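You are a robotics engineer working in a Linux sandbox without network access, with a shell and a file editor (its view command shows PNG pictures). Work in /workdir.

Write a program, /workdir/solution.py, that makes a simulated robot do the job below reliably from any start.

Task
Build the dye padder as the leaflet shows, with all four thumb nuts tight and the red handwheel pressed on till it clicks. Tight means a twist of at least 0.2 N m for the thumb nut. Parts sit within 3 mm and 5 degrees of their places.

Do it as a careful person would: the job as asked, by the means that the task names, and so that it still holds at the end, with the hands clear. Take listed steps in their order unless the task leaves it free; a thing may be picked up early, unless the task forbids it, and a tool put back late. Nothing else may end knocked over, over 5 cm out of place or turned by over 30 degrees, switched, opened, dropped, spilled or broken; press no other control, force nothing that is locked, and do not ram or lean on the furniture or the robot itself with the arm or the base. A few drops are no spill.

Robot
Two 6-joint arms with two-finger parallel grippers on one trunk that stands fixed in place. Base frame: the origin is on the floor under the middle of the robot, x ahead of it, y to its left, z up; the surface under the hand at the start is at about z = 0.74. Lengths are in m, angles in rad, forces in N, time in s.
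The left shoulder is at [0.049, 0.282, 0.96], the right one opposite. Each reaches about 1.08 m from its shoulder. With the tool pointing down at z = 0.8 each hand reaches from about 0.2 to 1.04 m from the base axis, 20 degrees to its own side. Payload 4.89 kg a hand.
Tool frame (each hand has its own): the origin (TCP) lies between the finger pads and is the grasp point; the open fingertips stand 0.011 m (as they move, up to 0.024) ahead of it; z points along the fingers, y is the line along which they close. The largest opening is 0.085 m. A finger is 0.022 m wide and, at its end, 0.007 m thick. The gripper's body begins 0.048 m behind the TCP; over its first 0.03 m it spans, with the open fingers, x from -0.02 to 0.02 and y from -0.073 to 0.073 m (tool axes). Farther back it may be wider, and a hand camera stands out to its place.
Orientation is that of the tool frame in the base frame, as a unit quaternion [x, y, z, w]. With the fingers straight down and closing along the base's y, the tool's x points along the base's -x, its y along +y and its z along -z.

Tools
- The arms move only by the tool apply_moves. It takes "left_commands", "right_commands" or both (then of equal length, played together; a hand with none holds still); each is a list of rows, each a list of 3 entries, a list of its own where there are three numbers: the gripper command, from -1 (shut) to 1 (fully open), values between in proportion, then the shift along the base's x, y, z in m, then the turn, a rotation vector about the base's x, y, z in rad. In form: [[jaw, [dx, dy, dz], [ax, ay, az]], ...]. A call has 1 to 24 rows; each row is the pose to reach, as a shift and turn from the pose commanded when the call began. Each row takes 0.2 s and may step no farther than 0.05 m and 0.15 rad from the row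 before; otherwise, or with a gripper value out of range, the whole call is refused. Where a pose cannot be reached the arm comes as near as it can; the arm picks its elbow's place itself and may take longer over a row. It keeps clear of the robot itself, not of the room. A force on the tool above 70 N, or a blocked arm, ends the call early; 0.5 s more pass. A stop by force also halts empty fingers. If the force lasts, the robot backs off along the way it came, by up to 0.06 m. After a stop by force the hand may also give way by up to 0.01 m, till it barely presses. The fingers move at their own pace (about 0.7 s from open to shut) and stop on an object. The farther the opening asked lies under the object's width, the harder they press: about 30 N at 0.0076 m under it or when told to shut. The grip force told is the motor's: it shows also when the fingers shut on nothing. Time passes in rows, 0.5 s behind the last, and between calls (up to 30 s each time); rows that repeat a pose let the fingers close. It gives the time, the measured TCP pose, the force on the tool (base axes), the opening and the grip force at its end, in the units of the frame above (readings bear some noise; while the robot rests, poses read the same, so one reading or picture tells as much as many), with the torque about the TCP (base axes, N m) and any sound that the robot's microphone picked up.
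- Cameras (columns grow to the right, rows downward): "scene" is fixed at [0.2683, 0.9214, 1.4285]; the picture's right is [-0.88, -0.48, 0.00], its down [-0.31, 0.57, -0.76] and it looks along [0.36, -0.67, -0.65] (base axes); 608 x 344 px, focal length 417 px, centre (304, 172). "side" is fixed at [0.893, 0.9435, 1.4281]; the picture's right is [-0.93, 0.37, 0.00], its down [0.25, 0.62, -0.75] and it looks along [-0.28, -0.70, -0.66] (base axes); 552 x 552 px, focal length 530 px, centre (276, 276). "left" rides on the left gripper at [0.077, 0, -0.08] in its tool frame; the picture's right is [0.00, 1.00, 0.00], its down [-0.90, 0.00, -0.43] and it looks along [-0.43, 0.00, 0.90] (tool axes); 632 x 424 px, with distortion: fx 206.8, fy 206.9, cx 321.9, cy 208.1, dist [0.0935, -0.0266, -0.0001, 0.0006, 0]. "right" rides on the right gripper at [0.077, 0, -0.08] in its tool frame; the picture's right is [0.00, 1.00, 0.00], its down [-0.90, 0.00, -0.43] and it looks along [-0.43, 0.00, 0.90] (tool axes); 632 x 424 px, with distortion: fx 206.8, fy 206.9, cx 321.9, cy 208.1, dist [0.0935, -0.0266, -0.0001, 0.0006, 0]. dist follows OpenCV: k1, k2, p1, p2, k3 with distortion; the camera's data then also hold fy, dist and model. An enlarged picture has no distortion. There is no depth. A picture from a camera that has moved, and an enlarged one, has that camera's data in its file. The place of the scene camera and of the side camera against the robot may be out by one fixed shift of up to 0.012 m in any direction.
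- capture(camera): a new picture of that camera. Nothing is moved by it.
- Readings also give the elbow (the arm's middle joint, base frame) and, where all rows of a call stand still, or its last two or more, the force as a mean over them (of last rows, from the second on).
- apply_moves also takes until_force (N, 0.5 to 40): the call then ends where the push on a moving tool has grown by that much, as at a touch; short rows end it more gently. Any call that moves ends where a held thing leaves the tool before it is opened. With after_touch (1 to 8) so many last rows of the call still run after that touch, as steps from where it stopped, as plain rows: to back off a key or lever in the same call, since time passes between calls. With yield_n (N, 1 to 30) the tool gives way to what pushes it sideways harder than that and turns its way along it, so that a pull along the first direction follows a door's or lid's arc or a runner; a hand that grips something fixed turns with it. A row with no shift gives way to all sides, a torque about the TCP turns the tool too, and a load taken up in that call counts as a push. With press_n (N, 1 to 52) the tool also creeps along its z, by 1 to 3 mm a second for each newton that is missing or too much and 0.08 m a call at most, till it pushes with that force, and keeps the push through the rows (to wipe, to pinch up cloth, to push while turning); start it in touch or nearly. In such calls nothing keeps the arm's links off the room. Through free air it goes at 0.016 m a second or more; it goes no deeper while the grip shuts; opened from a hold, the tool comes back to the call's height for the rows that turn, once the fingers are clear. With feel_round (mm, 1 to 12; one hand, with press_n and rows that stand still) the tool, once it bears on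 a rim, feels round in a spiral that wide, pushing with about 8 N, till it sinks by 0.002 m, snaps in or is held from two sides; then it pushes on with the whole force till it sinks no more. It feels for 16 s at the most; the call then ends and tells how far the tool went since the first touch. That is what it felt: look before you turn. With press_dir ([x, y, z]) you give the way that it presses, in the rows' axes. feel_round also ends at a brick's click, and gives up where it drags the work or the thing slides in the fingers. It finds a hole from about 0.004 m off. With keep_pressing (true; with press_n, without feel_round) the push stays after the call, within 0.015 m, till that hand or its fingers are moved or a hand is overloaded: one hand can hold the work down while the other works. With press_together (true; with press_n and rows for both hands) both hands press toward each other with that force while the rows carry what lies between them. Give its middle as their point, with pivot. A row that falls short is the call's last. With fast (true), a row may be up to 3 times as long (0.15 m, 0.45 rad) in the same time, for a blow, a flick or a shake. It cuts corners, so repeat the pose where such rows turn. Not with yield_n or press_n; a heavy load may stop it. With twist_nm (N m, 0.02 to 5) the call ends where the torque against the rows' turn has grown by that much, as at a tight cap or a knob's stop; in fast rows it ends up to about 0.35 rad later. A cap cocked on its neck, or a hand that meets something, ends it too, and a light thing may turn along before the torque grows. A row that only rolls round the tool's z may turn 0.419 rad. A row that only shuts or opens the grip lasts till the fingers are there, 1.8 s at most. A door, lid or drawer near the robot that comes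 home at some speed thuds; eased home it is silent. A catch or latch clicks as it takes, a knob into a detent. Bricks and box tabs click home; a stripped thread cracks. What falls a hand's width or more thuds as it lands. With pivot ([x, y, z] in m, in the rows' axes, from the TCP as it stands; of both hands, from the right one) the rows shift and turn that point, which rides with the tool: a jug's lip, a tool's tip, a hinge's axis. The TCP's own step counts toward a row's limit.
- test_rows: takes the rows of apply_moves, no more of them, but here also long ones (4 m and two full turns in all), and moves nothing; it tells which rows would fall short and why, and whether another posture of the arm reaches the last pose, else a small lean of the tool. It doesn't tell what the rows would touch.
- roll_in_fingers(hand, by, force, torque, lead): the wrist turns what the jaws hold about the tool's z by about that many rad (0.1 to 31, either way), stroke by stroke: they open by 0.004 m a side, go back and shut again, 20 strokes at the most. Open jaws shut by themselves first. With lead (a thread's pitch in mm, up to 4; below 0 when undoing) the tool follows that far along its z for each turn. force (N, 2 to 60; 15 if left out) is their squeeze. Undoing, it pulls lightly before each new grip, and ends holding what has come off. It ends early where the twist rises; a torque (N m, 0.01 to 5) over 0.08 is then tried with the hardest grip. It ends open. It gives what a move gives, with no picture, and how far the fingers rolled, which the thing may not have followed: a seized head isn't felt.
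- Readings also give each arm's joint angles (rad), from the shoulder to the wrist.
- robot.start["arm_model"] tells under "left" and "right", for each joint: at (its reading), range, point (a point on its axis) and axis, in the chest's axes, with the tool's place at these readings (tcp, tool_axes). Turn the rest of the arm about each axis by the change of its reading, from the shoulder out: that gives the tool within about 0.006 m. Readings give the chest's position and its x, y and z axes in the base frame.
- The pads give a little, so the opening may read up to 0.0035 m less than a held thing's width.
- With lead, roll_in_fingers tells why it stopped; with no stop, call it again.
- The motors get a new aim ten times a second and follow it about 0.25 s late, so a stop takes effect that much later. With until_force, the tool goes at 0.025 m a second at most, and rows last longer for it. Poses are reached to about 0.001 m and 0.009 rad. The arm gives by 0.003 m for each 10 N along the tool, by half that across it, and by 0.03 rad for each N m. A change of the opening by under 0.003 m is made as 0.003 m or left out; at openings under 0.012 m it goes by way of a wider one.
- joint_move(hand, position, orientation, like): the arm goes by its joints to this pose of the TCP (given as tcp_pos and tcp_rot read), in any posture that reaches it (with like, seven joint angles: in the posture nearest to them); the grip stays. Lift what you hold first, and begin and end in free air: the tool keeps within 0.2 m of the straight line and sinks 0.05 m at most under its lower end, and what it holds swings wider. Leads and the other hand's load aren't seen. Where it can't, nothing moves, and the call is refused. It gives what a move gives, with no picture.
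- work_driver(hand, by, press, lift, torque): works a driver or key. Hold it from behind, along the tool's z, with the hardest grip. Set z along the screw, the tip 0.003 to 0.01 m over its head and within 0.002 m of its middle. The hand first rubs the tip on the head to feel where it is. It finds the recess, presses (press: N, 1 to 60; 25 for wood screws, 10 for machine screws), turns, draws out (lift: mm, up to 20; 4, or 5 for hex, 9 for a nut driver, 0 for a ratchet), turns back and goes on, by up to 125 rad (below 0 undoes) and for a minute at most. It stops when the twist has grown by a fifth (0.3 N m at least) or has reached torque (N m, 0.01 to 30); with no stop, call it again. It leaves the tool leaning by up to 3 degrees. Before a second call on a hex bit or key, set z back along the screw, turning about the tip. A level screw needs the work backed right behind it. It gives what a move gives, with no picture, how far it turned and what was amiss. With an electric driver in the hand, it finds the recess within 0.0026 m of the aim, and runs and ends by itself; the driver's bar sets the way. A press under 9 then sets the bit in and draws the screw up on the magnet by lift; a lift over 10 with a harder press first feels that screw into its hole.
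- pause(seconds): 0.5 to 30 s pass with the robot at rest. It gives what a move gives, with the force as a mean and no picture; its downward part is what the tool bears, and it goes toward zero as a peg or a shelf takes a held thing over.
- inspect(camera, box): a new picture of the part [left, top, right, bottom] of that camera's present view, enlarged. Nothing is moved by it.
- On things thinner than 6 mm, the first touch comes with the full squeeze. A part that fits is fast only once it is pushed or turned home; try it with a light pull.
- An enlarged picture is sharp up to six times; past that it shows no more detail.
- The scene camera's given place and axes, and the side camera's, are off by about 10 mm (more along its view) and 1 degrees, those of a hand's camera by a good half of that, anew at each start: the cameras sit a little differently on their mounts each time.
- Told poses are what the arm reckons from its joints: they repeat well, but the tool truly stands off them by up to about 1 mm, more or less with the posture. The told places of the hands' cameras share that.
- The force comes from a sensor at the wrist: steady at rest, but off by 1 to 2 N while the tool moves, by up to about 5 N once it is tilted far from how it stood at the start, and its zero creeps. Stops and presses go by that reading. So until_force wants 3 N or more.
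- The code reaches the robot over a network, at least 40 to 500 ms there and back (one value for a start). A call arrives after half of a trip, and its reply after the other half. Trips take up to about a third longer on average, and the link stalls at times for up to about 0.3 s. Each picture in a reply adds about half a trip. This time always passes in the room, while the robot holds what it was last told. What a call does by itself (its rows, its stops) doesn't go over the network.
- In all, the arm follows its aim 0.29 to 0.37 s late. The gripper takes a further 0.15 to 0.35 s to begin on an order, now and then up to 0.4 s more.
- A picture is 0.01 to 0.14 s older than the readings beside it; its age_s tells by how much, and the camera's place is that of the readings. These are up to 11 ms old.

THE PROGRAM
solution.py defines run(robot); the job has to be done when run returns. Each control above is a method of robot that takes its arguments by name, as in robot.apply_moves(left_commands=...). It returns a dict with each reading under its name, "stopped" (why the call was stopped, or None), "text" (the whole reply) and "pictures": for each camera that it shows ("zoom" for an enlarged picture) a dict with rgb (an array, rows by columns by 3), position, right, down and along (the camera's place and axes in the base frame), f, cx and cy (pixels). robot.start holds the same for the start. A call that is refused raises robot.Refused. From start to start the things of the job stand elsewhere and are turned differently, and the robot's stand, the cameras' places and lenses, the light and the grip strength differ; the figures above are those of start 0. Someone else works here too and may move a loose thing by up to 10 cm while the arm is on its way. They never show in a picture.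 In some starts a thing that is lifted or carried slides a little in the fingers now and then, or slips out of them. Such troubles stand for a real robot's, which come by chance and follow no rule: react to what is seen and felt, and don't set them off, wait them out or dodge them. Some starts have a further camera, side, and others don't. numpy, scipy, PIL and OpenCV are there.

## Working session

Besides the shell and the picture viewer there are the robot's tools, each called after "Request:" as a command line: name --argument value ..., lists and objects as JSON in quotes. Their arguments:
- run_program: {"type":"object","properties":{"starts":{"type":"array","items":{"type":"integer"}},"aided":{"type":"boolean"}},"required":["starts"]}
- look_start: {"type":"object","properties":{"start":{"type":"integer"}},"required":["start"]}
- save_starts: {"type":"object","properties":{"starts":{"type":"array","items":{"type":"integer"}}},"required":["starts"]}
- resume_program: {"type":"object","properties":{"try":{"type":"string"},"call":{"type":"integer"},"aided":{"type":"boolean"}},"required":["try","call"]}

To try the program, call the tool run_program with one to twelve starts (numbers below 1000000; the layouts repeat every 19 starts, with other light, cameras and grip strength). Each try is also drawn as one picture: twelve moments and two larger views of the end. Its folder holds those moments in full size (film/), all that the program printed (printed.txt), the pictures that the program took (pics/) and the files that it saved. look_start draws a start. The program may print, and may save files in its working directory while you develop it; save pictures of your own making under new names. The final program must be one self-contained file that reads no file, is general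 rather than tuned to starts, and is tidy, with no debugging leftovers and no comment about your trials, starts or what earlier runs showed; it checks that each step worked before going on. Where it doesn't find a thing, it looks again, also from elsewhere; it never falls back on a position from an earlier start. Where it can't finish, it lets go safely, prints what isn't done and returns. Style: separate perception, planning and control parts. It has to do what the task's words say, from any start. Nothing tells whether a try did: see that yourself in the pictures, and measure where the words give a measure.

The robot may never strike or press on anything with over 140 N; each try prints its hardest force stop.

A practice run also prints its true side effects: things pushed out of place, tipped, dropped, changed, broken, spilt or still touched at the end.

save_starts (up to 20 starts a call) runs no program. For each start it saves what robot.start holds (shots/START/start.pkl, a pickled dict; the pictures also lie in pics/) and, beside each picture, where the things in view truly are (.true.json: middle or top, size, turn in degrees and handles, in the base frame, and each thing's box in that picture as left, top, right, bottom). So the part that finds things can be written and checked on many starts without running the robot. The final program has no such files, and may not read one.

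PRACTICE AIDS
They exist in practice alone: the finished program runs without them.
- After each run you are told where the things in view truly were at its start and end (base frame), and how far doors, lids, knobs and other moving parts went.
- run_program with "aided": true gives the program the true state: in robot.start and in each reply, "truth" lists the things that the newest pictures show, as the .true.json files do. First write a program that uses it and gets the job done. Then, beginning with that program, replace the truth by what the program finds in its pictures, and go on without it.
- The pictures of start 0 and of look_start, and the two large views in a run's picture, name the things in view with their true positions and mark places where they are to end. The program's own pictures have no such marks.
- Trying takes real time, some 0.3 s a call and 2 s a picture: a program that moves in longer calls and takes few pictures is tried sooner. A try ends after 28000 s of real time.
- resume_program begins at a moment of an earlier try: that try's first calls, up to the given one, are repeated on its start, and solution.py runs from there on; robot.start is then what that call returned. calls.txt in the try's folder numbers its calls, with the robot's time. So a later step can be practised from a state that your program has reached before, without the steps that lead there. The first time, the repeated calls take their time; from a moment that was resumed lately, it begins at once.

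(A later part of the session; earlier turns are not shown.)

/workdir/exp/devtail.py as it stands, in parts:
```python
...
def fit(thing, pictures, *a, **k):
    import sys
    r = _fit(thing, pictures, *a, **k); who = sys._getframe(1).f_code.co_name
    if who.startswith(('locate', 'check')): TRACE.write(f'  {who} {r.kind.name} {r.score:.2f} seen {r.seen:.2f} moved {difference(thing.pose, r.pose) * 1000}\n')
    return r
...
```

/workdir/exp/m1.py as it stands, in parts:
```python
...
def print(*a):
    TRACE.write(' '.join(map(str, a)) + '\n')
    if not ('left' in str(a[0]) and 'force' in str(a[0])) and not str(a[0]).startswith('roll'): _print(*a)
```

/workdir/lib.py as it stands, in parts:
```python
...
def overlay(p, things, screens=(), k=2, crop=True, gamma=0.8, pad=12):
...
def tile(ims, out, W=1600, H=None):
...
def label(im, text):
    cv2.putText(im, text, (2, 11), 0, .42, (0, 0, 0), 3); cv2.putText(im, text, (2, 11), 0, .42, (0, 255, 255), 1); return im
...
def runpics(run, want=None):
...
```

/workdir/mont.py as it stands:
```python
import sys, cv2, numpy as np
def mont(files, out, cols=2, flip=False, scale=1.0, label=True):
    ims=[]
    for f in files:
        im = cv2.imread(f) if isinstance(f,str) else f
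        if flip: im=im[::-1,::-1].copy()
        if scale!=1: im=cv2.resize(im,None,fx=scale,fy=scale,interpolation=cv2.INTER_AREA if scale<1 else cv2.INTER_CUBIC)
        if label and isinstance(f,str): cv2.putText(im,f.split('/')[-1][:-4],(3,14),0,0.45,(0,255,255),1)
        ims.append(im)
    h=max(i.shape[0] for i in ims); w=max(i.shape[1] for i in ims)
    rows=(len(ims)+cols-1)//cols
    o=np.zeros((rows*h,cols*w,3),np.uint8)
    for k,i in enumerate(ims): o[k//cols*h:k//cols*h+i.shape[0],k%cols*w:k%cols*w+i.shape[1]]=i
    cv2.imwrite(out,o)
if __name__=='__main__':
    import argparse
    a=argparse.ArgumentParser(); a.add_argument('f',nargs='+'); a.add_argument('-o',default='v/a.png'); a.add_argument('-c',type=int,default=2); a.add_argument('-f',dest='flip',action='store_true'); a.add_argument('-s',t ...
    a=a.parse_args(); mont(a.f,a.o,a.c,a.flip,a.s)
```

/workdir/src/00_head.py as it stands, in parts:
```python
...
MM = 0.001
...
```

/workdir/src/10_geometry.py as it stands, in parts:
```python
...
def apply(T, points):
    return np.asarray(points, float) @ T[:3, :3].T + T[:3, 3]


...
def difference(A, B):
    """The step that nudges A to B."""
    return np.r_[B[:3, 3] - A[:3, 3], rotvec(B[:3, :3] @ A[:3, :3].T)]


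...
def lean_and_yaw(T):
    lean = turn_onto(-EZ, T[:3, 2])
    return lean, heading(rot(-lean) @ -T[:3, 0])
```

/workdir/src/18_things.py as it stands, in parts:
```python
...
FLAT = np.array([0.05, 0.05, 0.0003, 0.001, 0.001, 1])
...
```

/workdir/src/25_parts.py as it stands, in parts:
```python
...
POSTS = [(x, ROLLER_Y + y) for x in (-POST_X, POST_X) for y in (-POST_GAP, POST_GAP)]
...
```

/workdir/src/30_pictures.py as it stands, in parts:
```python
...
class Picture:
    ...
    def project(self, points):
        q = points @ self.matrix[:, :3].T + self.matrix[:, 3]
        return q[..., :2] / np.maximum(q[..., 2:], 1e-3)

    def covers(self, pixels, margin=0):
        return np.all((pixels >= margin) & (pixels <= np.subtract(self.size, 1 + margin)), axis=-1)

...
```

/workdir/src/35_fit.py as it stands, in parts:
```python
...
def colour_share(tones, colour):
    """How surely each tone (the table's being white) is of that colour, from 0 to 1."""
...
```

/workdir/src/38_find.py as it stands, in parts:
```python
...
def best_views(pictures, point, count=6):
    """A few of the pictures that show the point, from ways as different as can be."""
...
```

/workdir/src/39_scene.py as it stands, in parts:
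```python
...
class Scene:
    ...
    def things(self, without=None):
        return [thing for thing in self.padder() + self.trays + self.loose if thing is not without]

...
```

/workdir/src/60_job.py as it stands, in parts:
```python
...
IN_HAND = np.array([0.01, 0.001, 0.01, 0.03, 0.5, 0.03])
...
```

```bash
cd /workdir; for s in 10 3; do echo == $s; grep -n -E "locate|bottom block: left" runs/013_start$s/trace.txt | awk '/bottom block/ || c>0 {print; c=2; next} {c--}' | cut -c1-140 | head -50; done
cat > t16.py <<'E'
from lib import *
run=sys.argv[1]; lo,hi=int(sys.argv[2]),int(sys.argv[3])
P=runpics(run,lambda d: lo<=d['call']<=hi and 'align' in d['tags'])
ims=[]
for p in P:
    th=[p.scene.base]
    c=p.carried
    b=fit(p.scene.base,[p],p.scene.things()+[c],(6,3,1.5),FLAT)
    h=fit(c,[p],(),(4,2,1),IN_HAND,p.tool[:3,:3])
    print(p.call,p.hand,p.size,'base',round(b.score,2),difference(p.scene.base.pose,b.pose)*1000,'held',round(h.score,2),difference(c.pose,h.pose)*1000, 'lean',np.degrees(lean_and_yaw(p.tool)[0]))
    ims.append(label(overlay(p,[b,h],p.scene.things()+[h],k=1,crop=False),str(p.call)))
tile(ims,'v/a.png',1900)
E
python t16.py 013_start10 195 234
```

```text
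== 10
218:  locate_held bottom block 0.90 seen 0.80 moved [-0.5 -0.9 -0.4 -5.1  1.7  4.8]
219:  locate_base base 0.82 seen 0.21 moved [-0.2  0.9  0.   0.3 -0.1  4.6]
223:bottom block: left 110.2 force [-0.4 -0.1  1. ]
225:bottom block: left 110.2 force [-0.7 -0.5  1.6]
228:bottom block: left 110.5 force [0.4 0.3 0.1]
231:bottom block: left 110.4 force [ 0.8 -1.8  0.3]
234:bottom block: left 110.4 force [-0.5 -0.3  0.9]
237:bottom block: left 110.2 force [ 1.3 -2.4  0.2]
240:bottom block: left 110.2 force [-1.6 -3.5  0.8]
243:bottom block: left 110.1 force [ 0.7 -3.5  0. ]
246:bottom block: left 110.0 force [ 3.3 -2.5 -0.2]
249:bottom block: left 110.4 force [ 1.8 -4.2 -0.4]
252:bottom block: left 110.0 force [ 0.1 -0.7  1.8]
255:bottom block: left 110.1 force [ 2.4 -4.8 -1.3]
258:bottom block: left 110.2 force [-1.5 -2.6  0.2]
261:bottom block: left 109.9 force [-0.1 -0.2  0.1]
276:  locate_held bottom block 0.91 seen 0.81 moved [-0.3  0.4  0.4 -6.4 -3.2 -6.8]
378:  locate_held bottom block 0.91 seen 0.85 moved [ -0.3  -0.5  -4.7 -42.   63.6   1.2]
398:  locate_held bottom block 0.86 seen 1.00 moved [ -0.1   0.   -0.5  -6.  -16.6   3.7]
399:  locate_base base 0.75 seen 0.39 moved [-1.3  2.2 -0.4 -0.2 -0.2 -8.2]
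402:bottom block: left 127.3 force [0.  1.6 0.4]
405:bottom block: left 109.8 force [0.9 2.8 1.4]
408:bottom block: left 109.8 force [3.  2.8 1.6]
411:bottom block: left 109.8 force [ 3.1 -0.7  1.1]
414:bottom block: left 109.7 force [ 3.1 -0.9  2. ]
417:bottom block: left 110.8 force [-0.6  0.6  0. ]
421:bottom block: left -1.5 force [-0.8  0.9  2.5]
== 3
327:  locate_held bottom block 0.87 seen 0.81 moved [-0.1 -0.  -1.2  1.5 -0.6 -3.8]
328:  locate_base base 0.80 seen 0.28 moved [ 0.3 -0.3 -0.2 -0.1 -0.1  1.8]
332:bottom block: left 110.4 force [ 0.7 -0.6  0.1]
334:bottom block: left 110.4 force [ 1.6 -0.4  1.1]
337:bottom block: left 110.4 force [ 1.6 -0.5 -0.5]
340:bottom block: left 110.3 force [ 1.5 -0.9 -0.4]
343:bottom block: left 110.4 force [ 1.4 -0.2  0.3]
346:bottom block: left 110.5 force [ 1.1 -1.3  0.3]
349:bottom block: left 110.2 force [ 3.6  1.1 -0.8]
352:bottom block: left 109.9 force [ 1.5 -1.  -0.5]
355:bottom block: left 110.6 force [ 2.2 -3.9  0.1]
358:bottom block: left 109.9 force [ 1.3 -0.5 -0.7]
361:bottom block: left 110.3 force [ 3.8  1.4 -0.2]
364:bottom block: left 69.7 force [-0.5  2.7 -2. ]
367:bottom block: left 71.5 force [ 2.7  4.2 -2.6]
371:bottom block: left 0.2 force [ 0.4 -1.  -0.3]
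396:  locate_held bottom block 0.89 seen 0.80 moved [-0.3  0.1 -0.4 -1.   5.9 -2.5]
397:  locate_base base 0.83 seen 0.15 moved [ 0.3 -0.4 -0.1 -0.1 -0.2 -0.8]
401:bottom block: left 111.0 force [ 0.8 -1.5  0.3]
403:bottom block: left 111.0 force [ 1.3 -1.2  0.8]
407:bottom block: left 0.5 force [ 0.9 -0.4  0. ]
432:  locate_held black roller 0.85 seen 0.90 moved [ 0.5  0.2  1.  -1.4  2.9  1.2]
433:  locate_base base 0.86 seen 0.31 moved [-0.5  0.7  0.1 -0.3  0.1  2.3]
463:  locate_held double block 0.88 seen 0.82 moved [ 0.  -0.2 -0.3  3.5 -0.7 -1. ]
464:  locate_base base 0.84 seen 0.16 moved [ 0.3 -0.5 -0.1 -0.1 -0.1  1.4]
509:  locate_held double block 0.83 seen 0.81 moved [-0.2  0.3 -0.4  0.8  7.2 -1.5]
510:  locate_base base 0.84 seen 0.29 moved [-0.4  0.7 -0.4 -0.3 -0.1  1.1]
541:  locate_held orange roller 0.86 seen 0.90 moved [-0.7 -0.5  0.6  2.3 -4.6  2.7]
542:  locate_base base 0.84 seen 0.25 moved [ 0.2 -0.3  0.1 -0.1 -0.2 -2.6]
573:  locate_held cap block 0.89 seen 1.00 moved [ -0.8   2.1  -0.2 -10.5  -2.4  -8.6]
592:  locate_held cap block 0.82 seen 1.00 moved [ 0.  -0.1 -0.5 -6.  21.4  1.8]
593:  locate_base base 0.81 seen 0.19 moved [ 0.7  1.  -0.1  0.6  0.1  1.4]
622:  locate_held cap block 0.73 seen 0.95 moved [-1.8 -7.6  0.3  2.3  5.5 -0.3]
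643:    self.locate(hand, part)
645:  File "solution.py", line 1425, in locate
745:  locate_held cap block 0.84 seen 1.00 moved [  1.9   0.8  -1.7 -15.9  33.7   1.4]
746:  locate_base base 0.63 seen 0.46 moved [-1.3 -0.2 -0.2 -0.4  0.2  1.7]
750:  locate_held cap block 0.86 seen 1.00 moved [  0.4   0.1  -0.2  10.1 -18.    2.6]
751:  locate_base base 0.62 seen 0.36 moved [ 0.3 -0.2 -0.2 -0.3  0.1  0.5]
204 left (632, 421) base 0.82 [-0.2   0.86  0.01  0.2   0.03  3.87] held 0.86 [-0.44 -0.95 -0.63 -8.82  0.64  3.39] lean [ 0.07  0.14 -0.  ]
205 left (632, 421) base 0.44 [-0.67 -0.67 -0.   -0.   -0.    2.1 ] held 0.9 [-0.5  -0.9  -0.38 -5.7   0.33  5.08] lean [ 0.07  0.14 -0.  ]
```

View /workdir/v/a.png

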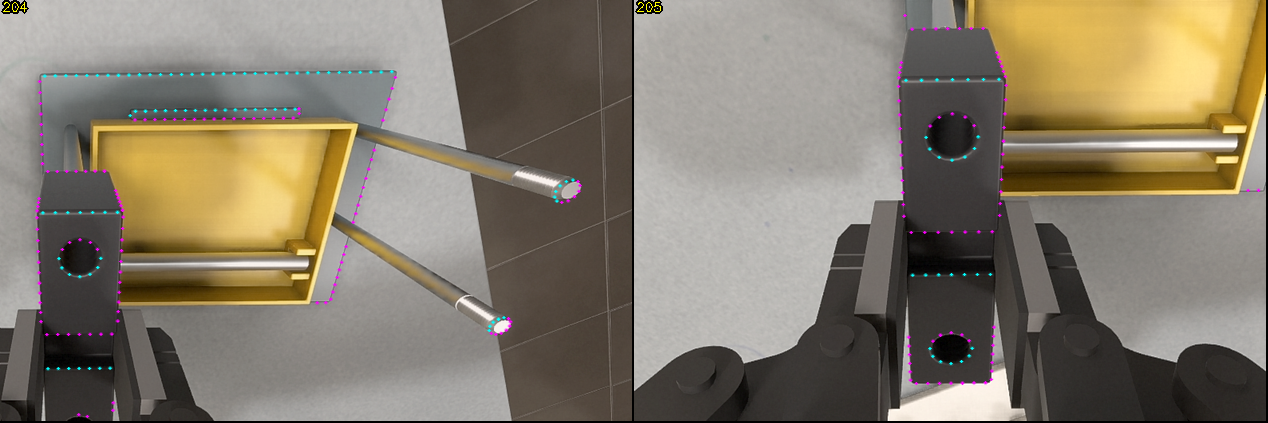

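```bash
cd /workdir; head -c 600 shots/0/pics/000_scene.true.json; echo
cat > t17.py <<'E'
from lib import *
run=sys.argv[1]; lo,hi=int(sys.argv[2]),int(sys.argv[3])
P=runpics(run,lambda d: lo<=d['call']<=hi and ('align' in d['tags'] and 'locate_held' not in d['tags'] or d['tags'][:2]==['look','look_closely'] and d['tags'][2] in('mount','draw_base')))
ref=None
for p in P:
    sc=p.scene; scr=sc.things(sc.base)+([p.carried] if p.held else [])
    b=fit(sc.base,[p],scr,(4,2,1),FLAT)
    if ref is None: ref=b.pose
    d=difference(ref,b.pose); d0=difference(ref,sc.base.pose)
    print(p.call,p.hand[0],p.tags[2][:5],len(sc.filled),'%.2f seen %.2f'%(b.score,b.seen),(d[:3]@ref[:3,:3]*1000)[:2],'%.1f'%(d[5]*1000),' model then',(d0[:3]@ref[:3,:3]*1000)[:2],'%.1f'%(d0[5]*1000))
E
python t17.py 013_start10 130 380; echo; python t17.py 013_start3 130 365
```

```text
{"time_s": 0.0, "things": [{"name": "padder base", "centre": [0.585, 0.237, 0.81], "size": [0.206, 0.155, 0.14], "yaw": 58.0, "tilt": 0, "foot_top_z": [0.74, 0.88], "box": [267, 121, 374, 217]}, {"name": "dye trough", "centre": [0.829, 0.609, 0.759], "size": [0.146, 0.116, 0.024], "yaw": 177.0, "tilt": 5, "foot_top_z": [0.74, 0.778], "box": [78, 213, 175, 286]}, {"name": "dip bar", "centre": [0.746, 0.461, 0.754], "size": [0.012, 0.012, 0.136], "yaw": 90.0, "tilt": 90, "foot_top_z": [0.747, 0.76], "box": [182, 202, 235, 229]}, {"name": "bottom bearing block", "centre": [0.791, 0.095, 0.75], "s
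132 l draw_ 0 0.49 seen 1.00 [0. 0.] 0.0  model then [ 0.42 -0.4 ] 4.6
134 l draw_ 0 0.69 seen 1.00 [-2.17  0.59] -34.9  model then [ 0.42 -0.4 ] 4.6
136 l draw_ 0 0.53 seen 1.00 [3.35 0.04] -33.6  model then [ 0.42 -0.4 ] 4.6
149 l inser 0 0.81 seen 0.37 [-5.7   0.97] -42.8  model then [-5.24  0.72] -31.4
160 l mount 1 0.89 seen 0.54 [-5.66  0.69] -33.1  model then [-5.6   0.97] -42.7
162 l mount 1 0.87 seen 0.55 [-5.48  0.56] -36.4  model then [-5.6   0.97] -42.7
164 l mount 1 0.88 seen 0.59 [-5.58  0.61] -32.9  model then [-5.6   0.97] -42.7
177 l inser 1 0.86 seen 0.50 [-5.62  0.42] -34.7  model then [-5.6   0.97] -42.7
187 l mount 2 0.71 seen 0.62 [-6.12  1.44] -28.0  model then [-5.57  0.41] -34.8
189 l mount 2 0.41 seen 0.20 [-1.27  5.32] -126.3  model then [-5.57  0.41] -34.8
191 l mount 2 0.73 seen 0.16 [-6.09  0.82] -25.0  model then [-5.57  0.41] -34.8
204 l inser 2 0.85 seen 0.51 [-5.   -0.08] -26.5  model then [-5.57  0.41] -34.8
353 r inser 2 0.76 seen 0.54 [-4.53 -0.37] -37.6  model then [-5.4   1.18] -32.4
373 r mount 3 0.78 seen 0.38 [-3.19  2.2 ] -20.6  model then [-3.22 -0.18] -40.6
375 r mount 3 0.75 seen 0.43 [-3.61  1.21] -45.8  model then [-3.22 -0.18] -40.6
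377 r mount 3 0.80 seen 0.62 [-3.95 -1.  ] -47.9  model then [-3.22 -0.18] -40.6

131 l draw_ 0 0.43 seen 1.00 [0. 0.] 0.0  model then [-2.68 -0.36] -18.1
133 l draw_ 0 0.34 seen 0.94 [-1.77  0.41] 1.4  model then [-2.68 -0.36] -18.1
135 l draw_ 0 0.35 seen 1.00 [-2.51 -0.27] -30.1  model then [-2.68 -0.36] -18.1
148 l inser 0 0.80 seen 0.32 [5.22 5.66] 32.7  model then [5.53 4.68] 34.7
151 l inser 0 0.80 seen 0.32 [5.36 5.36] 32.8  model then [5.69 6.71] 44.3
163 l mount 1 0.88 seen 0.57 [5.28 4.36] 30.9  model then [5.79 6.53] 44.5
165 l mount 1 0.86 seen 0.58 [5.39 4.71] 34.1  model then [5.79 6.53] 44.5
167 l mount 1 0.84 seen 0.60 [5.11 5.05] 32.6  model then [5.79 6.53] 44.5
266 l inser 1 0.83 seen 0.51 [5.22 4.63] 33.8  model then [5.68 4.54] 32.5
276 l mount 2 0.80 seen 0.29 [5.37 4.71] 31.6  model then [5.15 4.66] 32.3
278 l mount 2 0.72 seen 0.17 [5.32 5.05] 32.7  model then [5.15 4.66] 32.3
280 l mount 2 0.78 seen 0.71 [5.29 5.52] 29.6  model then [5.15 4.66] 32.3
293 l inser 2 0.84 seen 0.51 [5.54 4.38] 37.7  model then [5.15 4.66] 32.3
328 l mount 3 0.80 seen 0.63 [4.38 4.65] 46.6  model then [5.35 4.28] 34.1
330 l mount 3 0.74 seen 0.76 [5.79 4.45] 36.1  model then [5.35 4.28] 34.1
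332 l mount 3 0.84 seen 0.58 [5.08 4.51] 31.7  model then [5.35 4.28] 34.1
345 l inser 3 0.82 seen 0.40 [5.32 4.02] 30.6  model then [5.35 4.28] 34.1
358 l mount 4 0.73 seen 0.70 [5.57 4.22] 38.9  model then [5.47 3.82] 33.2
360 l mount 4 0.84 seen 0.62 [5.18 4.12] 35.9  model then [5.47 3.82] 33.2
362 l mount 4 0.89 seen 0.39 [5.01 4.6 ] 37.8  model then [5.47 3.82] 33.2
```

```bash
cd /workdir; cat > t18.py <<'E'
from lib import *
run=sys.argv[1]; calls=list(map(int,sys.argv[2:]))
P=runpics(run,lambda d: d['call'] in calls)
sc=P[-1].scene
b=fit(sc.base,P,sc.things(sc.base),(6,4,2,1),FLAT); print(b.score)
ims=[]
for p in P:
    for x,y in POSTS:
        c=apply(b.pose,np.array([x,y,128])*MM); u=p.project(c); r=int(0.022*p.f/np.linalg.norm(c-p.eye))
        if not p.covers(u,r): continue
        k=4; im=overlay(p,[b],p.scene.things(p.scene.base)+([p.carried] if p.held else []),k=k,crop=False); u=(u*k).astype(int)
        ims.append(label(cv2.resize(im[u[1]-r*k:u[1]+r*k,u[0]-r*k:u[0]+r*k],(310,310)),f'{p.call} {r}'))
tile(ims[:15],'v/a.png',1600)
E
python t18.py 013_start10 160 162 164 177 204
```

```text
0.7888014740022538
```

View /workdir/v/a.png

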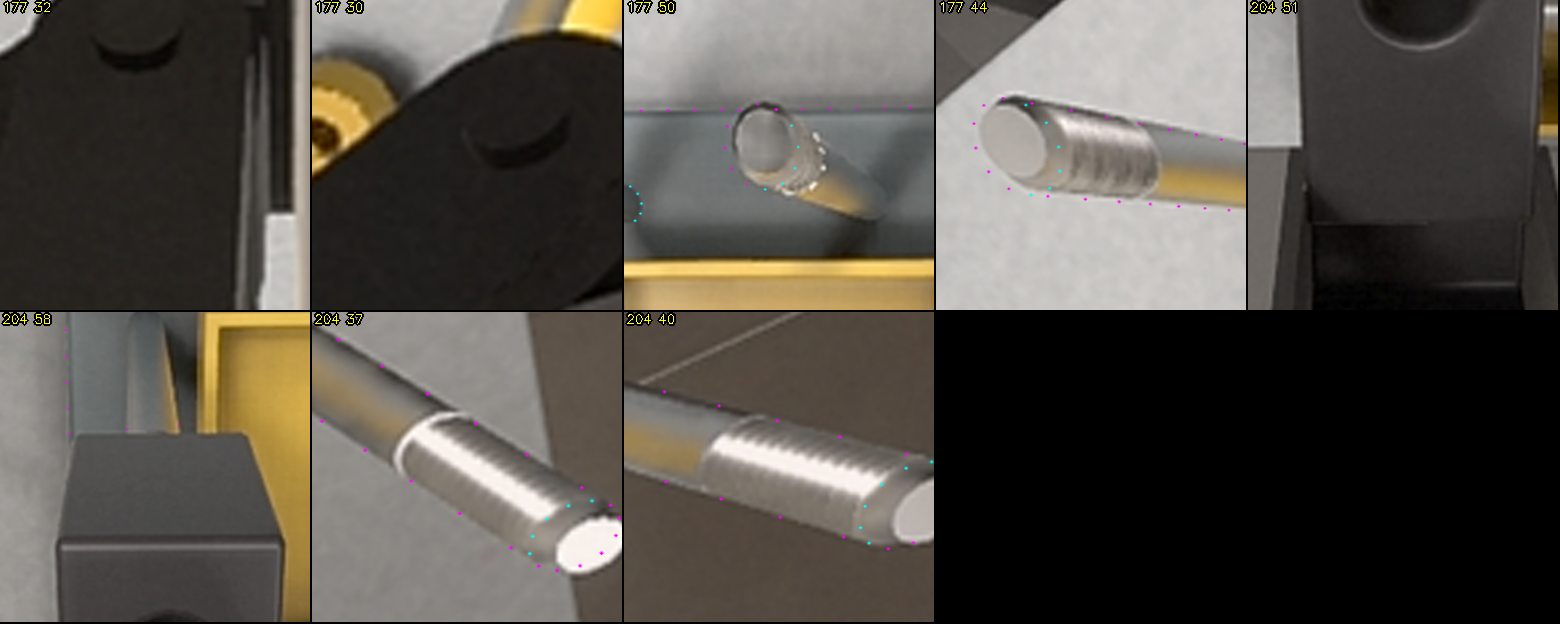

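```bash
cd /workdir; sed -n 216,262p runs/013_start10/trace.txt | grep -v "^bottom" | cut -c1-125 | sed -e 's/apply_moves left//; s/real [0-9.]* //'; grep -n "^2[01][0-9] " runs/013_start10/calls.txt | head -3 | cut -c1-400; head -c 1500 runs/013_start10/calls.txt
```

```text
204 inspect left 0 [] t=None FNone MNone wNone  []
205 inspect left 0 [] t=None FNone MNone wNone  []
  locate_held bottom block 0.90 seen 0.80 moved [-0.5 -0.9 -0.4 -5.1  1.7  4.8]
  locate_base base 0.82 seen 0.21 moved [-0.2  0.9  0.   0.3 -0.1  4.6]
206  2 [] t=306.4 F[-0.1, 0.5, -0.3] M[-0.06, -0.01, -0.02] w0.02  []
207  8 ['until_force'] t=308.7 F[0.0, 0.5, -0.6] M[-0.1, 0.03, -0.01] w0.02  []
208  24 ['until_force'] t=310.2 F[-0.4, -0.1, 1.0] M[0.0, -0.03, 0.0] w0.02 stopped in row 5 (left h
209  23 ['until_force'] t=311.3 F[-0.7, -0.5, 1.6] M[0.03, -0.05, 0.0] w0.02 stopped in row 2 (left 
210  2 [] t=312.4 F[1.6, -0.3, -0.9] M[-0.05, -0.02, -0.02] w0.02  []
211  24 ['until_force'] t=313.6 F[0.4, 0.3, 0.1] M[-0.07, -0.04, -0.02] w0.02 stopped in row 3 (left
212  2 [] t=314.7 F[1.3, -3.2, -2.4] M[-0.15, -0.11, -0.11] w0.02  []
213  24 ['until_force'] t=315.8 F[0.8, -1.8, 0.3] M[-0.17, -0.12, -0.07] w0.02 stopped in row 3 (lef
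214  2 [] t=316.9 F[-1.7, -1.7, -1.6] M[-0.13, 0.0, -0.01] w0.02  []
215  24 ['until_force'] t=318.1 F[-0.5, -0.3, 0.9] M[-0.19, -0.07, -0.06] w0.02 stopped in row 3 (le
216  2 [] t=319.2 F[2.5, -4.7, -4.1] M[-0.32, -0.14, -0.07] w0.02  []
217  24 ['until_force'] t=320.4 F[1.3, -2.4, 0.2] M[-0.28, -0.01, -0.07] w0.02 stopped in row 3 (lef
218  2 [] t=321.5 F[-1.5, -5.9, -3.4] M[-0.36, 0.1, -0.04] w0.02  []
219  24 ['until_force'] t=322.7 F[-1.6, -3.5, 0.8] M[-0.24, 0.01, -0.05] w0.02 stopped in row 3 (lef
220  2 [] t=323.8 F[0.1, -6.7, -2.8] M[-0.46, 0.04, 0.0] w0.02  []
221  24 ['until_force'] t=325.1 F[0.7, -3.5, 0.0] M[-0.24, -0.03, 0.02] w0.02 stopped in row 3 (left
222  2 [] t=326.1 F[3.7, -2.9, -1.7] M[-0.19, -0.12, 0.0] w0.02  []
223  24 ['until_force'] t=327.4 F[3.3, -2.5, -0.2] M[-0.04, -0.06, 0.01] w0.02 stopped in row 3 (lef
224  2 [] t=328.4 F[3.0, -5.2, -2.3] M[-0.36, -0.2, -0.01] w0.02  []
225  24 ['until_force'] t=329.7 F[1.8, -4.2, -0.4] M[-0.21, -0.23, 0.0] w0.02 stopped in row 3 (left
226  2 [] t=330.7 F[1.8, -1.8, -1.9] M[-0.13, -0.09, -0.02] w0.02  []
227  24 ['until_force'] t=331.9 F[0.1, -0.7, 1.8] M[-0.17, -0.06, -0.01] w0.02 stopped in row 3 (lef
228  2 [] t=333.0 F[4.6, -7.5, -4.9] M[-0.34, -0.1, -0.01] w0.02  []
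229  24 ['until_force'] t=334.2 F[2.4, -4.8, -1.3] M[-0.31, -0.01, -0.02] w0.02 stopped in row 3 (le
230  2 [] t=335.3 F[-1.1, -6.8, -2.1] M[-0.4, 0.07, 0.02] w0.02  []
231  24 ['until_force'] t=336.6 F[-1.5, -2.6, 0.2] M[-0.2, -0.05, -0.03] w0.02 stopped in row 3 (lef
232  2 [] t=337.6 F[4.2, -8.1, -4.6] M[-0.49, -0.1, -0.01] w0.02  []
233  24 ['until_force'] t=338.9 F[-0.1, -0.2, 0.1] M[-0.05, 0.01, 0.0] w0.02 stopped in row 3 (left 
234  6 ['until_force'] t=340.8 F[-0.4, 0.5, -1.6] M[-0.06, -0.06, -0.02] w0.02  []
200:200 298.0 s apply_moves
201:201 299.3 s apply_moves
202:202 301.2 s apply_moves
1 3.3 s apply_moves
2 5.0 s apply_moves
3 5.1 s inspect
4 6.6 s apply_moves
5 6.7 s inspect
6 8.5 s apply_moves
7 8.5 s inspect
8 11.3 s apply_moves
9 11.4 s inspect
10 13.9 s apply_moves
11 14.0 s inspect
12 18.9 s apply_moves
13 19.0 s inspect
14 23.6 s apply_moves
15 23.7 s inspect
16 25.4 s apply_moves
17 25.5 s inspect
18 30.4 s apply_moves
19 33.0 s apply_moves
20 33.1 s inspect
21 34.7 s apply_moves
22 34.8 s inspect
23 36.5 s apply_moves
24 36.6 s inspect
25 39.3 s apply_moves
26 39.4 s inspect
27 42.0 s apply_moves
28 42.0 s inspect
29 46.8 s apply_moves
30 46.9 s inspect
31 51.4 s apply_moves
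32 51.5 s inspect
33 53.2 s apply_moves
34 53.3 s inspect
35 58.2 s apply_moves
36 60.1 s apply_moves
37 60.2 s inspect
38 61.7 s apply_moves
39 61.8 s inspect
40 63.4 s apply_moves
41 63.4 s inspect
42 65.0 s apply_moves
43 65.1 s inspect
44 66.6 s apply_moves
45 66.7 s inspect
46 68.2 s apply_moves
47 68.3 s inspect
48 69.9 s apply_moves
49 70.0 s inspect
50 71.9 s apply_moves
51 72.0 s inspect
52 73.5 s apply_moves
53 73.6 s inspect
54 75.2 s apply_moves
55 75.2 s inspect
56 76.8 s apply_moves
57 76.9 s inspect
58 78.4 s apply_moves
59 78.5 s inspect
60 80.1 s apply_moves
61 80.1 s inspect
62 81.7 s apply_moves
63 81.8 s inspect
64 83.5 s apply_moves
65 83.6 s inspect
66 85.2 s apply_moves
67 85.2 s inspect
68 86.8 s apply_moves
69 86.9 s inspect
70 88.4 s apply_moves
71 88.5 s inspect
72 90.0 s apply_moves
73 90.1 s inspect
74 91.7 s apply_moves
75 91.7 s inspect
76 93.3 s 
```

```bash
cd /workdir; cat build.py; cat > exp/raw1.py <<'E'
import numpy as np
np.set_printoptions(precision=2, suppress=True, linewidth=200)
def run(robot):
    H = 'left'; a = np.radians(151); X = np.array([np.cos(a), np.sin(a), 0]); Y = np.cross([0, 0, 1], X); Z = np.array([0, 0, 1.]); R = np.c_[X, Y, Z]
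    p0 = np.array(robot.start[H + '_tcp_pos']); cur = np.zeros(4)
    def go(x, y, z, yaw=0, still=2, **k):
        nonlocal cur
        t = np.array([x, y, z, yaw], float); d = t - cur; n = max(1, int(abs(d[2]) / 4) + 1)
        rows = [[-1, (R @ d[:3] * 1e-3 * min(1, (i + 1) / n)).tolist(), [0, 0, d[3] * 1e-3 * min(1, (i + 1) / n)]] for i in range(n + still)]
        r = robot.apply_moves(**{H + '_commands': rows}, **k); cur = t
        print(t, 'at', (np.array(r[H + '_tcp_pos']) - p0) @ R * 1000, 'F', np.array(r[H + '_ft_force']) @ R, 'M', np.array(r[H + '_moment']) @ R, r['stopped'] or '')
        return r
    r = go(0, 0, -5); print(r['text'])
    for v in (1, 2, 3, -1, -2, -3, 0): go(v, 0, -5)
    for v in (1, 2, 3, -1, -2, -3, 0): go(0, v, -5)
    for v in (20, 40, 60, -20, -40, -60, 0): go(0, 0, -5, v)
    r = go(0, 0, -20, still=0, until_force=7); print(r['text'])
E
cp exp/raw1.py solution.py
```

```text
import glob, sys
s=''.join(open(f).read() for f in sorted(glob.glob('/workdir/src/[0-9]*.py')))
if len(sys.argv)>1:
    s+=open('/workdir/exp/devtail.py').read()+'RESUME = %r\n'%(('/workdir/runs/%s/ck%s.pkl'%(sys.argv[2],sys.argv[3])) if len(sys.argv)>2 else None)+open('/workdir/exp/%s.py'%sys.argv[1]).read()
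open('/workdir/solution.py','w').write(s); compile(s,'solution.py','exec')
```

Request:
resume_program --try "013_start10" --call 207

```text
start 10: the program ran to its end; ended at 339 s after 23 calls; force stops 0; side effects: padder saddle1 is still touched; picture: runs/014_start10/film.png
truly, at the start (base frame, m): padder base middle [0.628, 0.253, 0.81], turned 85.0 degrees; dye trough middle [0.872, 0.663, 0.76], turned 126.0 degrees; dip bar middle [0.8, 0.459, 0.754], turned 88.0 degrees; bottom bearing block middle [0.819, 0.099, 0.75], turned -127.0 degrees; bottom bearing block middle [0.801, -0.017, 0.766], turned 125.0 degrees; double bearing block middle [0.775, -0.221, 0.767], turned 21.0 degrees; double bearing block middle [0.818, -0.095, 0.768], turned -90.0 degrees; cap bearing block middle [0.868, -0.154, 0.756], turned -93.0 degrees; cap bearing block middle [0.855, -0.219, 0.755], turned 133.0 degrees; black roller middle [0.696, 0.542, 0.77], turned 178.0 degrees; orange roller middle [0.629, 0.555, 0.77], turned 178.0 degrees; spring buffer middle [0.675, -0.006, 0.758], turned -92.0 degrees; spring buffer middle [0.584, 0.089, 0.749], turned 36.0 degrees; spring buffer middle [0.709, 0.005, 0.758], turned 8.0 degrees; spring buffer middle [0.867, -0.01, 0.758], turned 65.0 degrees; thumb nut middle [0.589, 0.013, 0.748], turned -14.0 degrees
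truly, at the end (base frame, m): padder base middle [0.472, 0.24, 0.81], turned 151.0 degrees; dye trough middle [0.475, 0.245, 0.764], turned 151.0 degrees; dip bar middle [0.49, 0.271, 0.768], turned 61.0 degrees; bottom bearing block middle [0.819, 0.099, 0.75], turned -127.0 degrees; bottom bearing block middle [0.538, 0.184, 0.88], turned 151.0 degrees; double bearing block middle [0.775, -0.221, 0.767], turned 21.0 degrees; double bearing block middle [0.818, -0.095, 0.768], turned -90.0 degrees; cap bearing block middle [0.868, -0.154, 0.756], turned -93.0 degrees; cap bearing block middle [0.855, -0.219, 0.755], turned 133.0 degrees; black roller middle [0.696, 0.542, 0.77], turned 178.0 degrees; orange roller middle [0.629, 0.555, 0.77], turned 178.0 degrees; spring buffer middle [0.675, -0.006, 0.758], turned -92.0 degrees; spring buffer middle [0.584, 0.089, 0.749], turned 36.0 degrees; spring buffer middle [0.709, 0.005, 0.758], turned 8.0 degrees; spring buffer middle [0.867, -0.01, 0.758], turned 65.0 degrees; thumb nut middle [0.589, 0.013, 0.748], turned -14.0 degrees
11 -0.08 -0.02] 
[ 0.  0. -5.  0.] at [ 0.   0.  -4.4] F [ 0.  0. -1.] M [ 0.09  0.07 -0.03] 
[ 0.  1. -5.  0.] at [ 0.   0.  -4.5] F [ 0.09  0.05 -1.3 ] M [ 0.07  0.1  -0.04] 
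[ 0.  2. -5.  0.] at [-0.06  1.34 -4.5 ] F [ 0.25 -0.66 -0.8 ] M [ 0.04  0.03 -0.01] 
[ 0.  3. -5.  0.] at [-0.07  1.56 -4.5 ] F [ 0.25 -3.75 -0.4 ] M [-0.08  0.01 -0.01] 
[ 0. -1. -5.  0.] at [-0.03 -0.36 -4.9 ] F [ 0.04  2.2  -0.7 ] M [ 0.17  0.06 -0.05] 
[ 0. -2. -5.  0.] at [-0.03 -0.36 -4.7 ] F [-0.36  3.12 -2.2 ] M [ 0.16  0.03 -0.04] 
[ 0. -3. -5.  0.] at [-0.02 -0.58 -4.6 ] F [-0.81  6.41 -2.  ] M [ 0.26  0.02 -0.03] 
[ 0.  0. -5.  0.] at [ 0.01 -0.22 -4.7 ] F [ 0.    1.03 -0.8 ] M [ 0.16  0.03 -0.03] 
[ 0.  0. -5. 20.] at [-0.3  -0.28 -4.3 ] F [ 0.05 -0.09 -0.6 ] M [ 0.06  0.12 -0.03] 
[ 0.  0. -5. 40.] at [-0.49 -0.15 -4.4 ] F [-2.31  1.69 -0.7 ] M [ 0.18  0.16 -0.36] 
[ 0.  0. -5. 60.] at [-0.35 -0.19 -4.4 ] F [-1.99  0.5  -0.8 ] M [ 0.19  0.09 -0.58] 
[  0.   0.  -5. -20.] at [-0.25 -0.37 -4.7 ] F [-1.89  1.35 -1.2 ] M [0.09 0.17 0.06] 
[  0.   0.  -5. -40.] at [-0.57 -0.2  -4.7 ] F [-1.01 -0.45  0.  ] M [0.22 0.1  0.37] 
[  0.   0.  -5. -60.] at [-0.48 -0.38 -4.7 ] F [-2.32  0.89  0.1 ] M [0.2  0.1  0.58] 
[ 0.  0. -5.  0.] at [-0.52 -0.29 -4.8 ] F [ 0.5  -0.07 -0.7 ] M [ 0.03  0.05 -0.02] 
[  0.   0. -20.   0.] at [ -0.04  -0.14 -11.5 ] F [ 0.32 -0.17  0.1 ] M [ 0.06  0.11 -0.02] stopped in row 4 (left hand): the force on the tool changed by as much as was asked; the commanded pose now lies on the row's line, as far along as the tool got
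t: 338.6
left_tcp_pos: [0.5377, 0.1841, 0.9147]
left_tcp_rot: [-0.505, 0.863, -0.002, 0.004]
left_ft_force: [-0.2, 0.3, 0.1]
left_moment: [-0.11, -0.07, -0.02]
left_gripper_width: 0.02
left_grasp_force: 34.8
left_joint angles: [0.206, 0.211, 0.0, 1.953, 2.173, 1.574, 1.265]
left_elbow: [0.146, 0.3949, 1.376]
right_tcp_pos: [0.3203, -0.6197, 1.0814]
right_tcp_rot: [0.248, 0.969, 0.001, 0.003]
right_ft_force: [-0.6, -0.5, 0.0]
right_moment: [0.06, -0.1, 0.01]
right_gripper_width: 0.0853
right_grasp_force: 0.0
right_joint angles: [-1.08, -0.473, 0.0, 2.082, 1.613, 1.566, -0.579]
right_elbow: [-0.0251, -0.246, 1.339]
left joints allow a turn about the tool's z of: [4.189, -1.745]
chest position: [0.0001, 0.0001, 0.96]
chest axes: [[1.0, 0.0, 0.0], [0.0, 1.0, 0.0], [0.0, 0.0, 1.0]]
stopped in row 4 (left hand): the force on the tool changed by as much as was asked; the commanded pose now lies on the row's line, as far along as the tool got
```

```bash
cd /workdir; grep -E "^\[" runs/014_start10/printed.txt | head -9; grep -n -i -E "allow|mean" runs/014_start10/printed.txt | head; cat runs/013_start*/trace.txt | grep -o "stopped.*" | sed -e 's/row [0-9]*//' | sort | uniq -c
```

```text
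[ 0.  0. -5.  0.] at [-0.09 -0.05 -4.6 ] F [ 0.41 -0.12 -0.7 ] M [ 0.02  0.06 -0.01] 
[ 1.  0. -5.  0.] at [ 0.1  -0.17 -4.6 ] F [-1.33  1.78 -0.5 ] M [ 0.03  0.14 -0.02] 
[ 2.  0. -5.  0.] at [ 0.27 -0.08 -4.6 ] F [-3.38  0.53 -1.  ] M [-0.01  0.27 -0.04] 
[ 3.  0. -5.  0.] at [ 0.46 -0.2  -4.6 ] F [-5.88  1.54 -1.2 ] M [ 0.07  0.33 -0.02] 
[-1.  0. -5.  0.] at [-1.07 -0.13 -4.6 ] F [ 0.99 -0.14 -0.3 ] M [ 0.18  0.07 -0.01] 
[-2.  0. -5.  0.] at [-1.52 -0.15 -4.9 ] F [ 3.5  -0.12 -0.3 ] M [ 0.11 -0.01 -0.01] 
[-3.  0. -5.  0.] at [-1.65 -0.11 -4.9 ] F [ 4.75 -0.11  0.2 ] M [ 0.11 -0.08 -0.02] 
[ 0.  0. -5.  0.] at [ 0.   0.  -4.4] F [ 0.  0. -1.] M [ 0.09  0.07 -0.03] 
[ 0.  1. -5.  0.] at [ 0.   0.  -4.5] F [ 0.09  0.05 -1.3 ] M [ 0.07  0.1  -0.04] 
6:left_mean force: [-0.27, 0.41, -0.63]
15:right_mean force: [-0.26, -0.49, 0.22]
21:left joints allow a turn about the tool's z of: [4.189, -1.745]
63:left joints allow a turn about the tool's z of: [4.189, -1.745]
      1 stopped in  (left hand): the force on the tool changed by as muc []
    108 stopped in  (left hand): the force on the tool changed by as much []
     36 stopped in  (right hand): the force on the tool changed by as muc []
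      1 stopped'] or 'it fell short'}")
```

```bash
cd /workdir; cat > exp/rawlib.py <<'E'
import numpy as np
np.set_printoptions(precision=2, suppress=True, linewidth=200)
class Raw:
    def __init__(s, robot, H, yaw):
        s.robot, s.H = robot, H; a = np.radians(yaw); X = np.array([np.cos(a), np.sin(a), 0]); Z = np.array([0, 0, 1.]); s.R = np.c_[X, np.cross(Z, X), Z]
        s.p0 = np.array(robot.start[H + '_tcp_pos']); s.cur = np.zeros(4); s.jaw = -1
    def show(s, r, tag):
        H, R = s.H, s.R; s.at = (np.array(r[H + '_tcp_pos']) - s.p0) @ R * 1000
        print(tag, 't', r['t'], 'at', s.at, 'F', np.array(r[H + '_ft_force']) @ R, 'Mz', r[H + '_moment'][2], (r['stopped'] or '')[:300].replace('the force on the tool changed by as much as was asked; the commanded pose now lies on the row\'s line, as far along as the tool got', 'F'))
        return r
    def rows(s, pts, **k):
        pts = [np.r_[p, 0][:4].astype(float) for p in pts]
        r = s.robot.apply_moves(**{s.H + '_commands': [[s.jaw, (s.R @ (p - s.cur)[:3] * 1e-3).tolist(), [0, 0, (p - s.cur)[3] * 1e-3]] for p in pts]}, **k); s.cur = pts[-1]
        s.show(r, pts[-1])
        if r['stopped']: s.cur[2] = s.at[2]
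        return r
    def go(s, x, y, z, yaw=0, still=1, **k):
        t = np.array([x, y, z, yaw], float); n = int(abs(t[2] - s.cur[2]) / 4) + 1
        return s.rows([s.cur + (t - s.cur) * min(1, (i + 1) / n) for i in range(n + still)], **k)
E
cat exp/rawlib.py > solution.py; cat >> solution.py <<'E'
def run(robot):
    h = Raw(robot, 'left', 151)
    h.go(0.3, -0.5, -20, still=0, until_force=7)
    r = h.rows([h.cur] * 2, press_n=8, feel_round=2); print([l for l in r['text'].split('\n') if not l.startswith(('left_', 'right_', 'chest'))])
    x, y, z = h.at; h.cur[:3] = h.at
    for d in ((2.5, 0), (-2.5, 0), (0, 0), (0, 2.5), (0, -2.5), (0, 0)): h.go(x + d[0], y + d[1], z)
    for a in (50, -50, 0): h.go(x, y, z, a)
E
```

```text
(no output)
```

Request:
resume_program --try "013_start10" --call 207

```text
start 10: the program ran to its end; ended at 330 s after 11 calls; force stops 0; side effects: padder saddle1 is still touched; picture: runs/015_start10/film.png
truly, at the start (base frame, m): padder base middle [0.628, 0.253, 0.81], turned 85.0 degrees; dye trough middle [0.872, 0.663, 0.76], turned 126.0 degrees; dip bar middle [0.8, 0.459, 0.754], turned 88.0 degrees; bottom bearing block middle [0.819, 0.099, 0.75], turned -127.0 degrees; bottom bearing block middle [0.801, -0.017, 0.766], turned 125.0 degrees; double bearing block middle [0.775, -0.221, 0.767], turned 21.0 degrees; double bearing block middle [0.818, -0.095, 0.768], turned -90.0 degrees; cap bearing block middle [0.868, -0.154, 0.756], turned -93.0 degrees; cap bearing block middle [0.855, -0.219, 0.755], turned 133.0 degrees; black roller middle [0.696, 0.542, 0.77], turned 178.0 degrees; orange roller middle [0.629, 0.555, 0.77], turned 178.0 degrees; spring buffer middle [0.675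, -0.006, 0.758], turned -92.0 degrees; spring buffer middle [0.584, 0.089, 0.749], turned 36.0 degrees; spring buffer middle [0.709, 0.005, 0.758], turned 8.0 degrees; spring buffer middle [0.867, -0.01, 0.758], turned 65.0 degrees; thumb nut middle [0.589, 0.013, 0.748], turned -14.0 degrees
truly, at the end (base frame, m): padder base middle [0.472, 0.24, 0.81], turned 151.0 degrees; dye trough middle [0.475, 0.245, 0.764], turned 151.0 degrees; dip bar middle [0.49, 0.271, 0.768], turned 61.0 degrees; bottom bearing block middle [0.819, 0.099, 0.75], turned -127.0 degrees; bottom bearing block middle [0.538, 0.184, 0.801], turned 151.0 degrees; double bearing block middle [0.775, -0.221, 0.767], turned 21.0 degrees; double bearing block middle [0.818, -0.095, 0.768], turned -90.0 degrees; cap bearing block middle [0.868, -0.154, 0.756], turned -93.0 degrees; cap bearing block middle [0.855, -0.219, 0.755], turned 133.0 degrees; black roller middle [0.696, 0.542, 0.77], turned 178.0 degrees; orange roller middle [0.629, 0.555, 0.77], turned 178.0 degrees; spring buffer middle [0.675, -0.006, 0.758], turned -92.0 degrees; spring buffer middle [0.584, 0.089, 0.749], turned 36.0 degrees; spring buffer middle [0.709, 0.005, 0.758], turned 8.0 degrees; spring buffer middle [0.867, -0.01, 0.758], turned 65.0 degrees; thumb nut middle [0.589, 0.013, 0.748], turned -14.0 degrees
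[  0.3  -0.5 -20.    0. ] t 310.4 at [ -0.13  -0.18 -11.6 ] F [-0.45 -0.02  0.6 ] Mz -0.01 stopped in row 6 (left hand): F
[  0.3  -0.5 -11.6   0. ] t 320.5 at [ -1.03   1.03 -91.9 ] F [ 0.12 -0.62 -0.4 ] Mz 0.02 
['t: 320.5', "left joints allow a turn about the tool's z of: [4.189, -1.745]", 'the left tool went since the first touch: [0.0002, -0.0014, -0.0805]']
[  1.47   1.03 -91.9    0.  ] t 321.6 at [ -0.44   0.79 -91.2 ] F [-4.25 -1.21 -1.3 ] Mz -0.08 
[ -3.53   1.03 -91.9    0.  ] t 322.8 at [ -1.71   1.23 -91.3 ] F [ 8.24 -0.01  0.7 ] Mz -0.09 
[ -1.03   1.03 -91.9    0.  ] t 323.9 at [ -1.48   1.23 -91.5 ] F [ 1.1  -0.54 -0.3 ] Mz -0.06 
[ -1.03   3.53 -91.9    0.  ] t 325.0 at [ -1.17   1.29 -91.6 ] F [-0.11 -6.81 -0.2 ] Mz -0.03 
[ -1.03  -1.47 -91.9    0.  ] t 326.0 at [ -1.09   0.31 -92.  ] F [-0.24  5.59 -0.4 ] Mz -0.01 
[ -1.03   1.03 -91.9    0.  ] t 327.1 at [ -1.02   0.81 -91.5 ] F [ 0.36 -0.03 -0.4 ] Mz -0.02 
[ -1.03   1.03 -91.9   50.  ] t 328.2 at [ -0.98   0.94 -91.9 ] F [ 0.75 -0.73 -0.2 ] Mz -0.8 
[ -1.03   1.03 -91.9  -50.  ] t 329.3 at [ -0.97   0.72 -92.  ] F [ 0.14 -0.04 -3.  ] Mz 0.5 
[ -1.03   1.03 -91.9    0.  ] t 330.4 at [ -1.11   0.76 -91.3 ] F [ 0.07 -0.53 -0.5 ] Mz -0.01
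```

```bash
cd /workdir; grep -B8 "did not close" runs/013_start5/trace.txt | grep -E "^[0-9]+ (apply|insp)|locate" | cut -c1-130 | head -20; grep -n -A30 "CHECKPOINT 628 drawn" runs/013_start5/trace.txt | grep -E "w0.0[01]|locate" | cut -c1-130
cat > t19.py <<'E'
from lib import *
ims=[]
for run,lo,hi,c in (('013_start1006',36,114,(0.624,-0.247,0.766)),('013_start10',380,457,(0.437,0.001,0.758)),('013_start2',386,464,(0.385,0.002,0.758))):
    P=runpics(run,lambda d: lo<=d['call']<=hi and 'survey' in d['tags']); c=np.array(c)
    for p in best_views(P,c,4):
        u=p.project(c).astype(int); r=70; x0,y0=np.maximum(u-r,0)
        im=p.rgb[y0:y0+2*r,x0:x0+2*r,::-1]; sh=(p.colour_share('black')[y0:y0+2*r,x0:x0+2*r]*255).astype(np.uint8)
        ims.append(label(cv2.resize(np.hstack([im,cv2.cvtColor(sh,cv2.COLOR_GRAY2BGR)]),None,fx=1.4,fy=1.4),f'{p.hand} {p.white} {p.rgb[u[1],u[0]]}'))
tile(ims,'v/a.png',1600)
E
python t19.py
```

```text
447 apply_moves right 3 [] t=717.8 real 1.9 F[-0.2, 0.1, -0.2] M[-0.02, -0.05, 0.0] w0.0853  []
448 inspect right 0 [] t=None real 1.3 FNone MNone wNone  []
449 apply_moves right 1 [] t=722.2 real 4.3 F[0.0, 0.5, -0.1] M[-0.07, -0.01, -0.01] w0.0257  []
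450 apply_moves right 11 [] t=725.1 real 3.3 F[0.6, 0.1, 0.0] M[-0.01, 0.08, 0.01] w0.0257  []
451 apply_moves right 14 ['until_force'] t=728.7 real 4.1 F[0.5, -0.7, 0.3] M[0.09, 0.06, 0.01] w0.0257  []
452 apply_moves right 1 [] t=730.2 real 2.9 F[0.4, 0.0, 1.1] M[0.03, 0.05, 0.0] w0.0139  []
453 apply_moves right 1 [] t=731.6 real 2.9 F[0.1, -0.1, 0.3] M[0.02, 0.01, 0.0] w0.026  []
454 apply_moves right 2 [] t=732.7 real 1.4 F[0.0, 0.1, -0.5] M[-0.02, -0.02, -0.02] w0.026  []
540 apply_moves right 3 [] t=830.1 real 1.7 F[0.0, 0.3, 0.1] M[-0.06, 0.0, -0.01] w0.0853  []
541 inspect right 0 [] t=None real 1.2 FNone MNone wNone  []
542 apply_moves right 1 [] t=834.5 real 3.7 F[0.2, 0.3, 0.2] M[-0.05, 0.03, -0.02] w0.0264  []
543 apply_moves right 10 [] t=837.2 real 2.9 F[0.7, 0.6, 0.3] M[-0.08, 0.08, 0.0] w0.0264  []
544 apply_moves right 14 ['until_force'] t=840.8 real 4.3 F[0.4, 0.2, 1.2] M[-0.02, 0.04, 0.01] w0.0264  []
545 apply_moves right 1 [] t=842.1 real 2.2 F[0.4, 0.5, 0.7] M[-0.08, 0.03, -0.01] w0.0139  []
546 apply_moves right 1 [] t=843.7 real 3.2 F[0.4, 0.5, 0.8] M[-0.08, 0.04, -0.01] w0.026  []
547 apply_moves right 2 [] t=844.9 real 1.5 F[0.3, 0.3, 0.5] M[-0.06, 0.02, -0.03] w0.026  []
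861 apply_moves right 3 [] t=1226.9 real 1.6 F[0.2, 0.3, -0.5] M[-0.04, 0.03, 0.0] w0.0853  []
862 inspect right 0 [] t=None real 1.1 FNone MNone wNone  []
863 apply_moves right 1 [] t=1232.6 real 5.4 F[0.3, 0.4, -0.2] M[-0.06, 0.05, 0.0] w0.026  []
864 apply_moves right 11 [] t=1235.6 real 3.2 F[-1.0, -5.7, 0.9] M[0.63, 0.05, 0.59] w0.026  []
736-638 apply_moves right 1 [] t=953.1 real 3.2 F[0.6, 0.5, 1.0] M[-0.06, 0.07, 0.01] w0.0143  []
737-639 apply_moves right 6 [] t=955.1 real 5.0 F[0.6, 0.2, 0.0] M[-0.02, 0.09, -0.03] w0.0143  []
738-640 apply_moves right 18 [] t=959.5 real 11.0 F[0.3, -0.2, 0.1] M[0.02, 0.03, -0.01] w0.0143  []
741-  locate_held spring buffer 0.64 seen 0.49 moved [  1.3   1.6  -1.4 -22.   16.5   0.2]
743-  locate_base base 0.71 seen 0.36 moved [-0.4 -0.3 -0.3 -0.   0.1  4.5]
744-644 apply_moves right 2 [] t=961.4 real 2.9 F[0.4, 0.1, -0.2] M[-0.03, 0.08, -0.01] w0.0143  []
747-  locate_held spring buffer 0.64 seen 0.49 moved [ -0.4  -0.3   0.6   6.9 -10.9   0.1]
749-  locate_base base 0.74 seen 0.29 moved [-0.3 -0.5 -0.2  0.2  0.1 -1.6]
750-648 apply_moves right 2 [] t=963.4 real 2.9 F[0.1, 0.1, 0.5] M[-0.02, 0.02, -0.01] w0.0143  []
751-649 apply_moves right 8 ['until_force'] t=965.8 real 5.9 F[-0.6, -0.8, 4.4] M[0.02, -0.01, 0.01] w0.0143  []
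752-650 apply_moves right 5 ['until_force'] t=967.0 real 4.7 F[0.6, 0.0, 1.6] M[-0.02, 0.08, 0.01] w0.0143 stopped in row 3 (right
754-651 apply_moves right 2 ['until_force'] t=968.1 real 4.0 F[0.7, -2.4, 4.9] M[-0.08, 0.01, -0.02] w0.0143  []
755-652 apply_moves right 5 ['until_force'] t=969.3 real 4.0 F[0.2, 0.2, 1.6] M[-0.03, 0.0, 0.0] w0.0143 stopped in row 3 (right h
```

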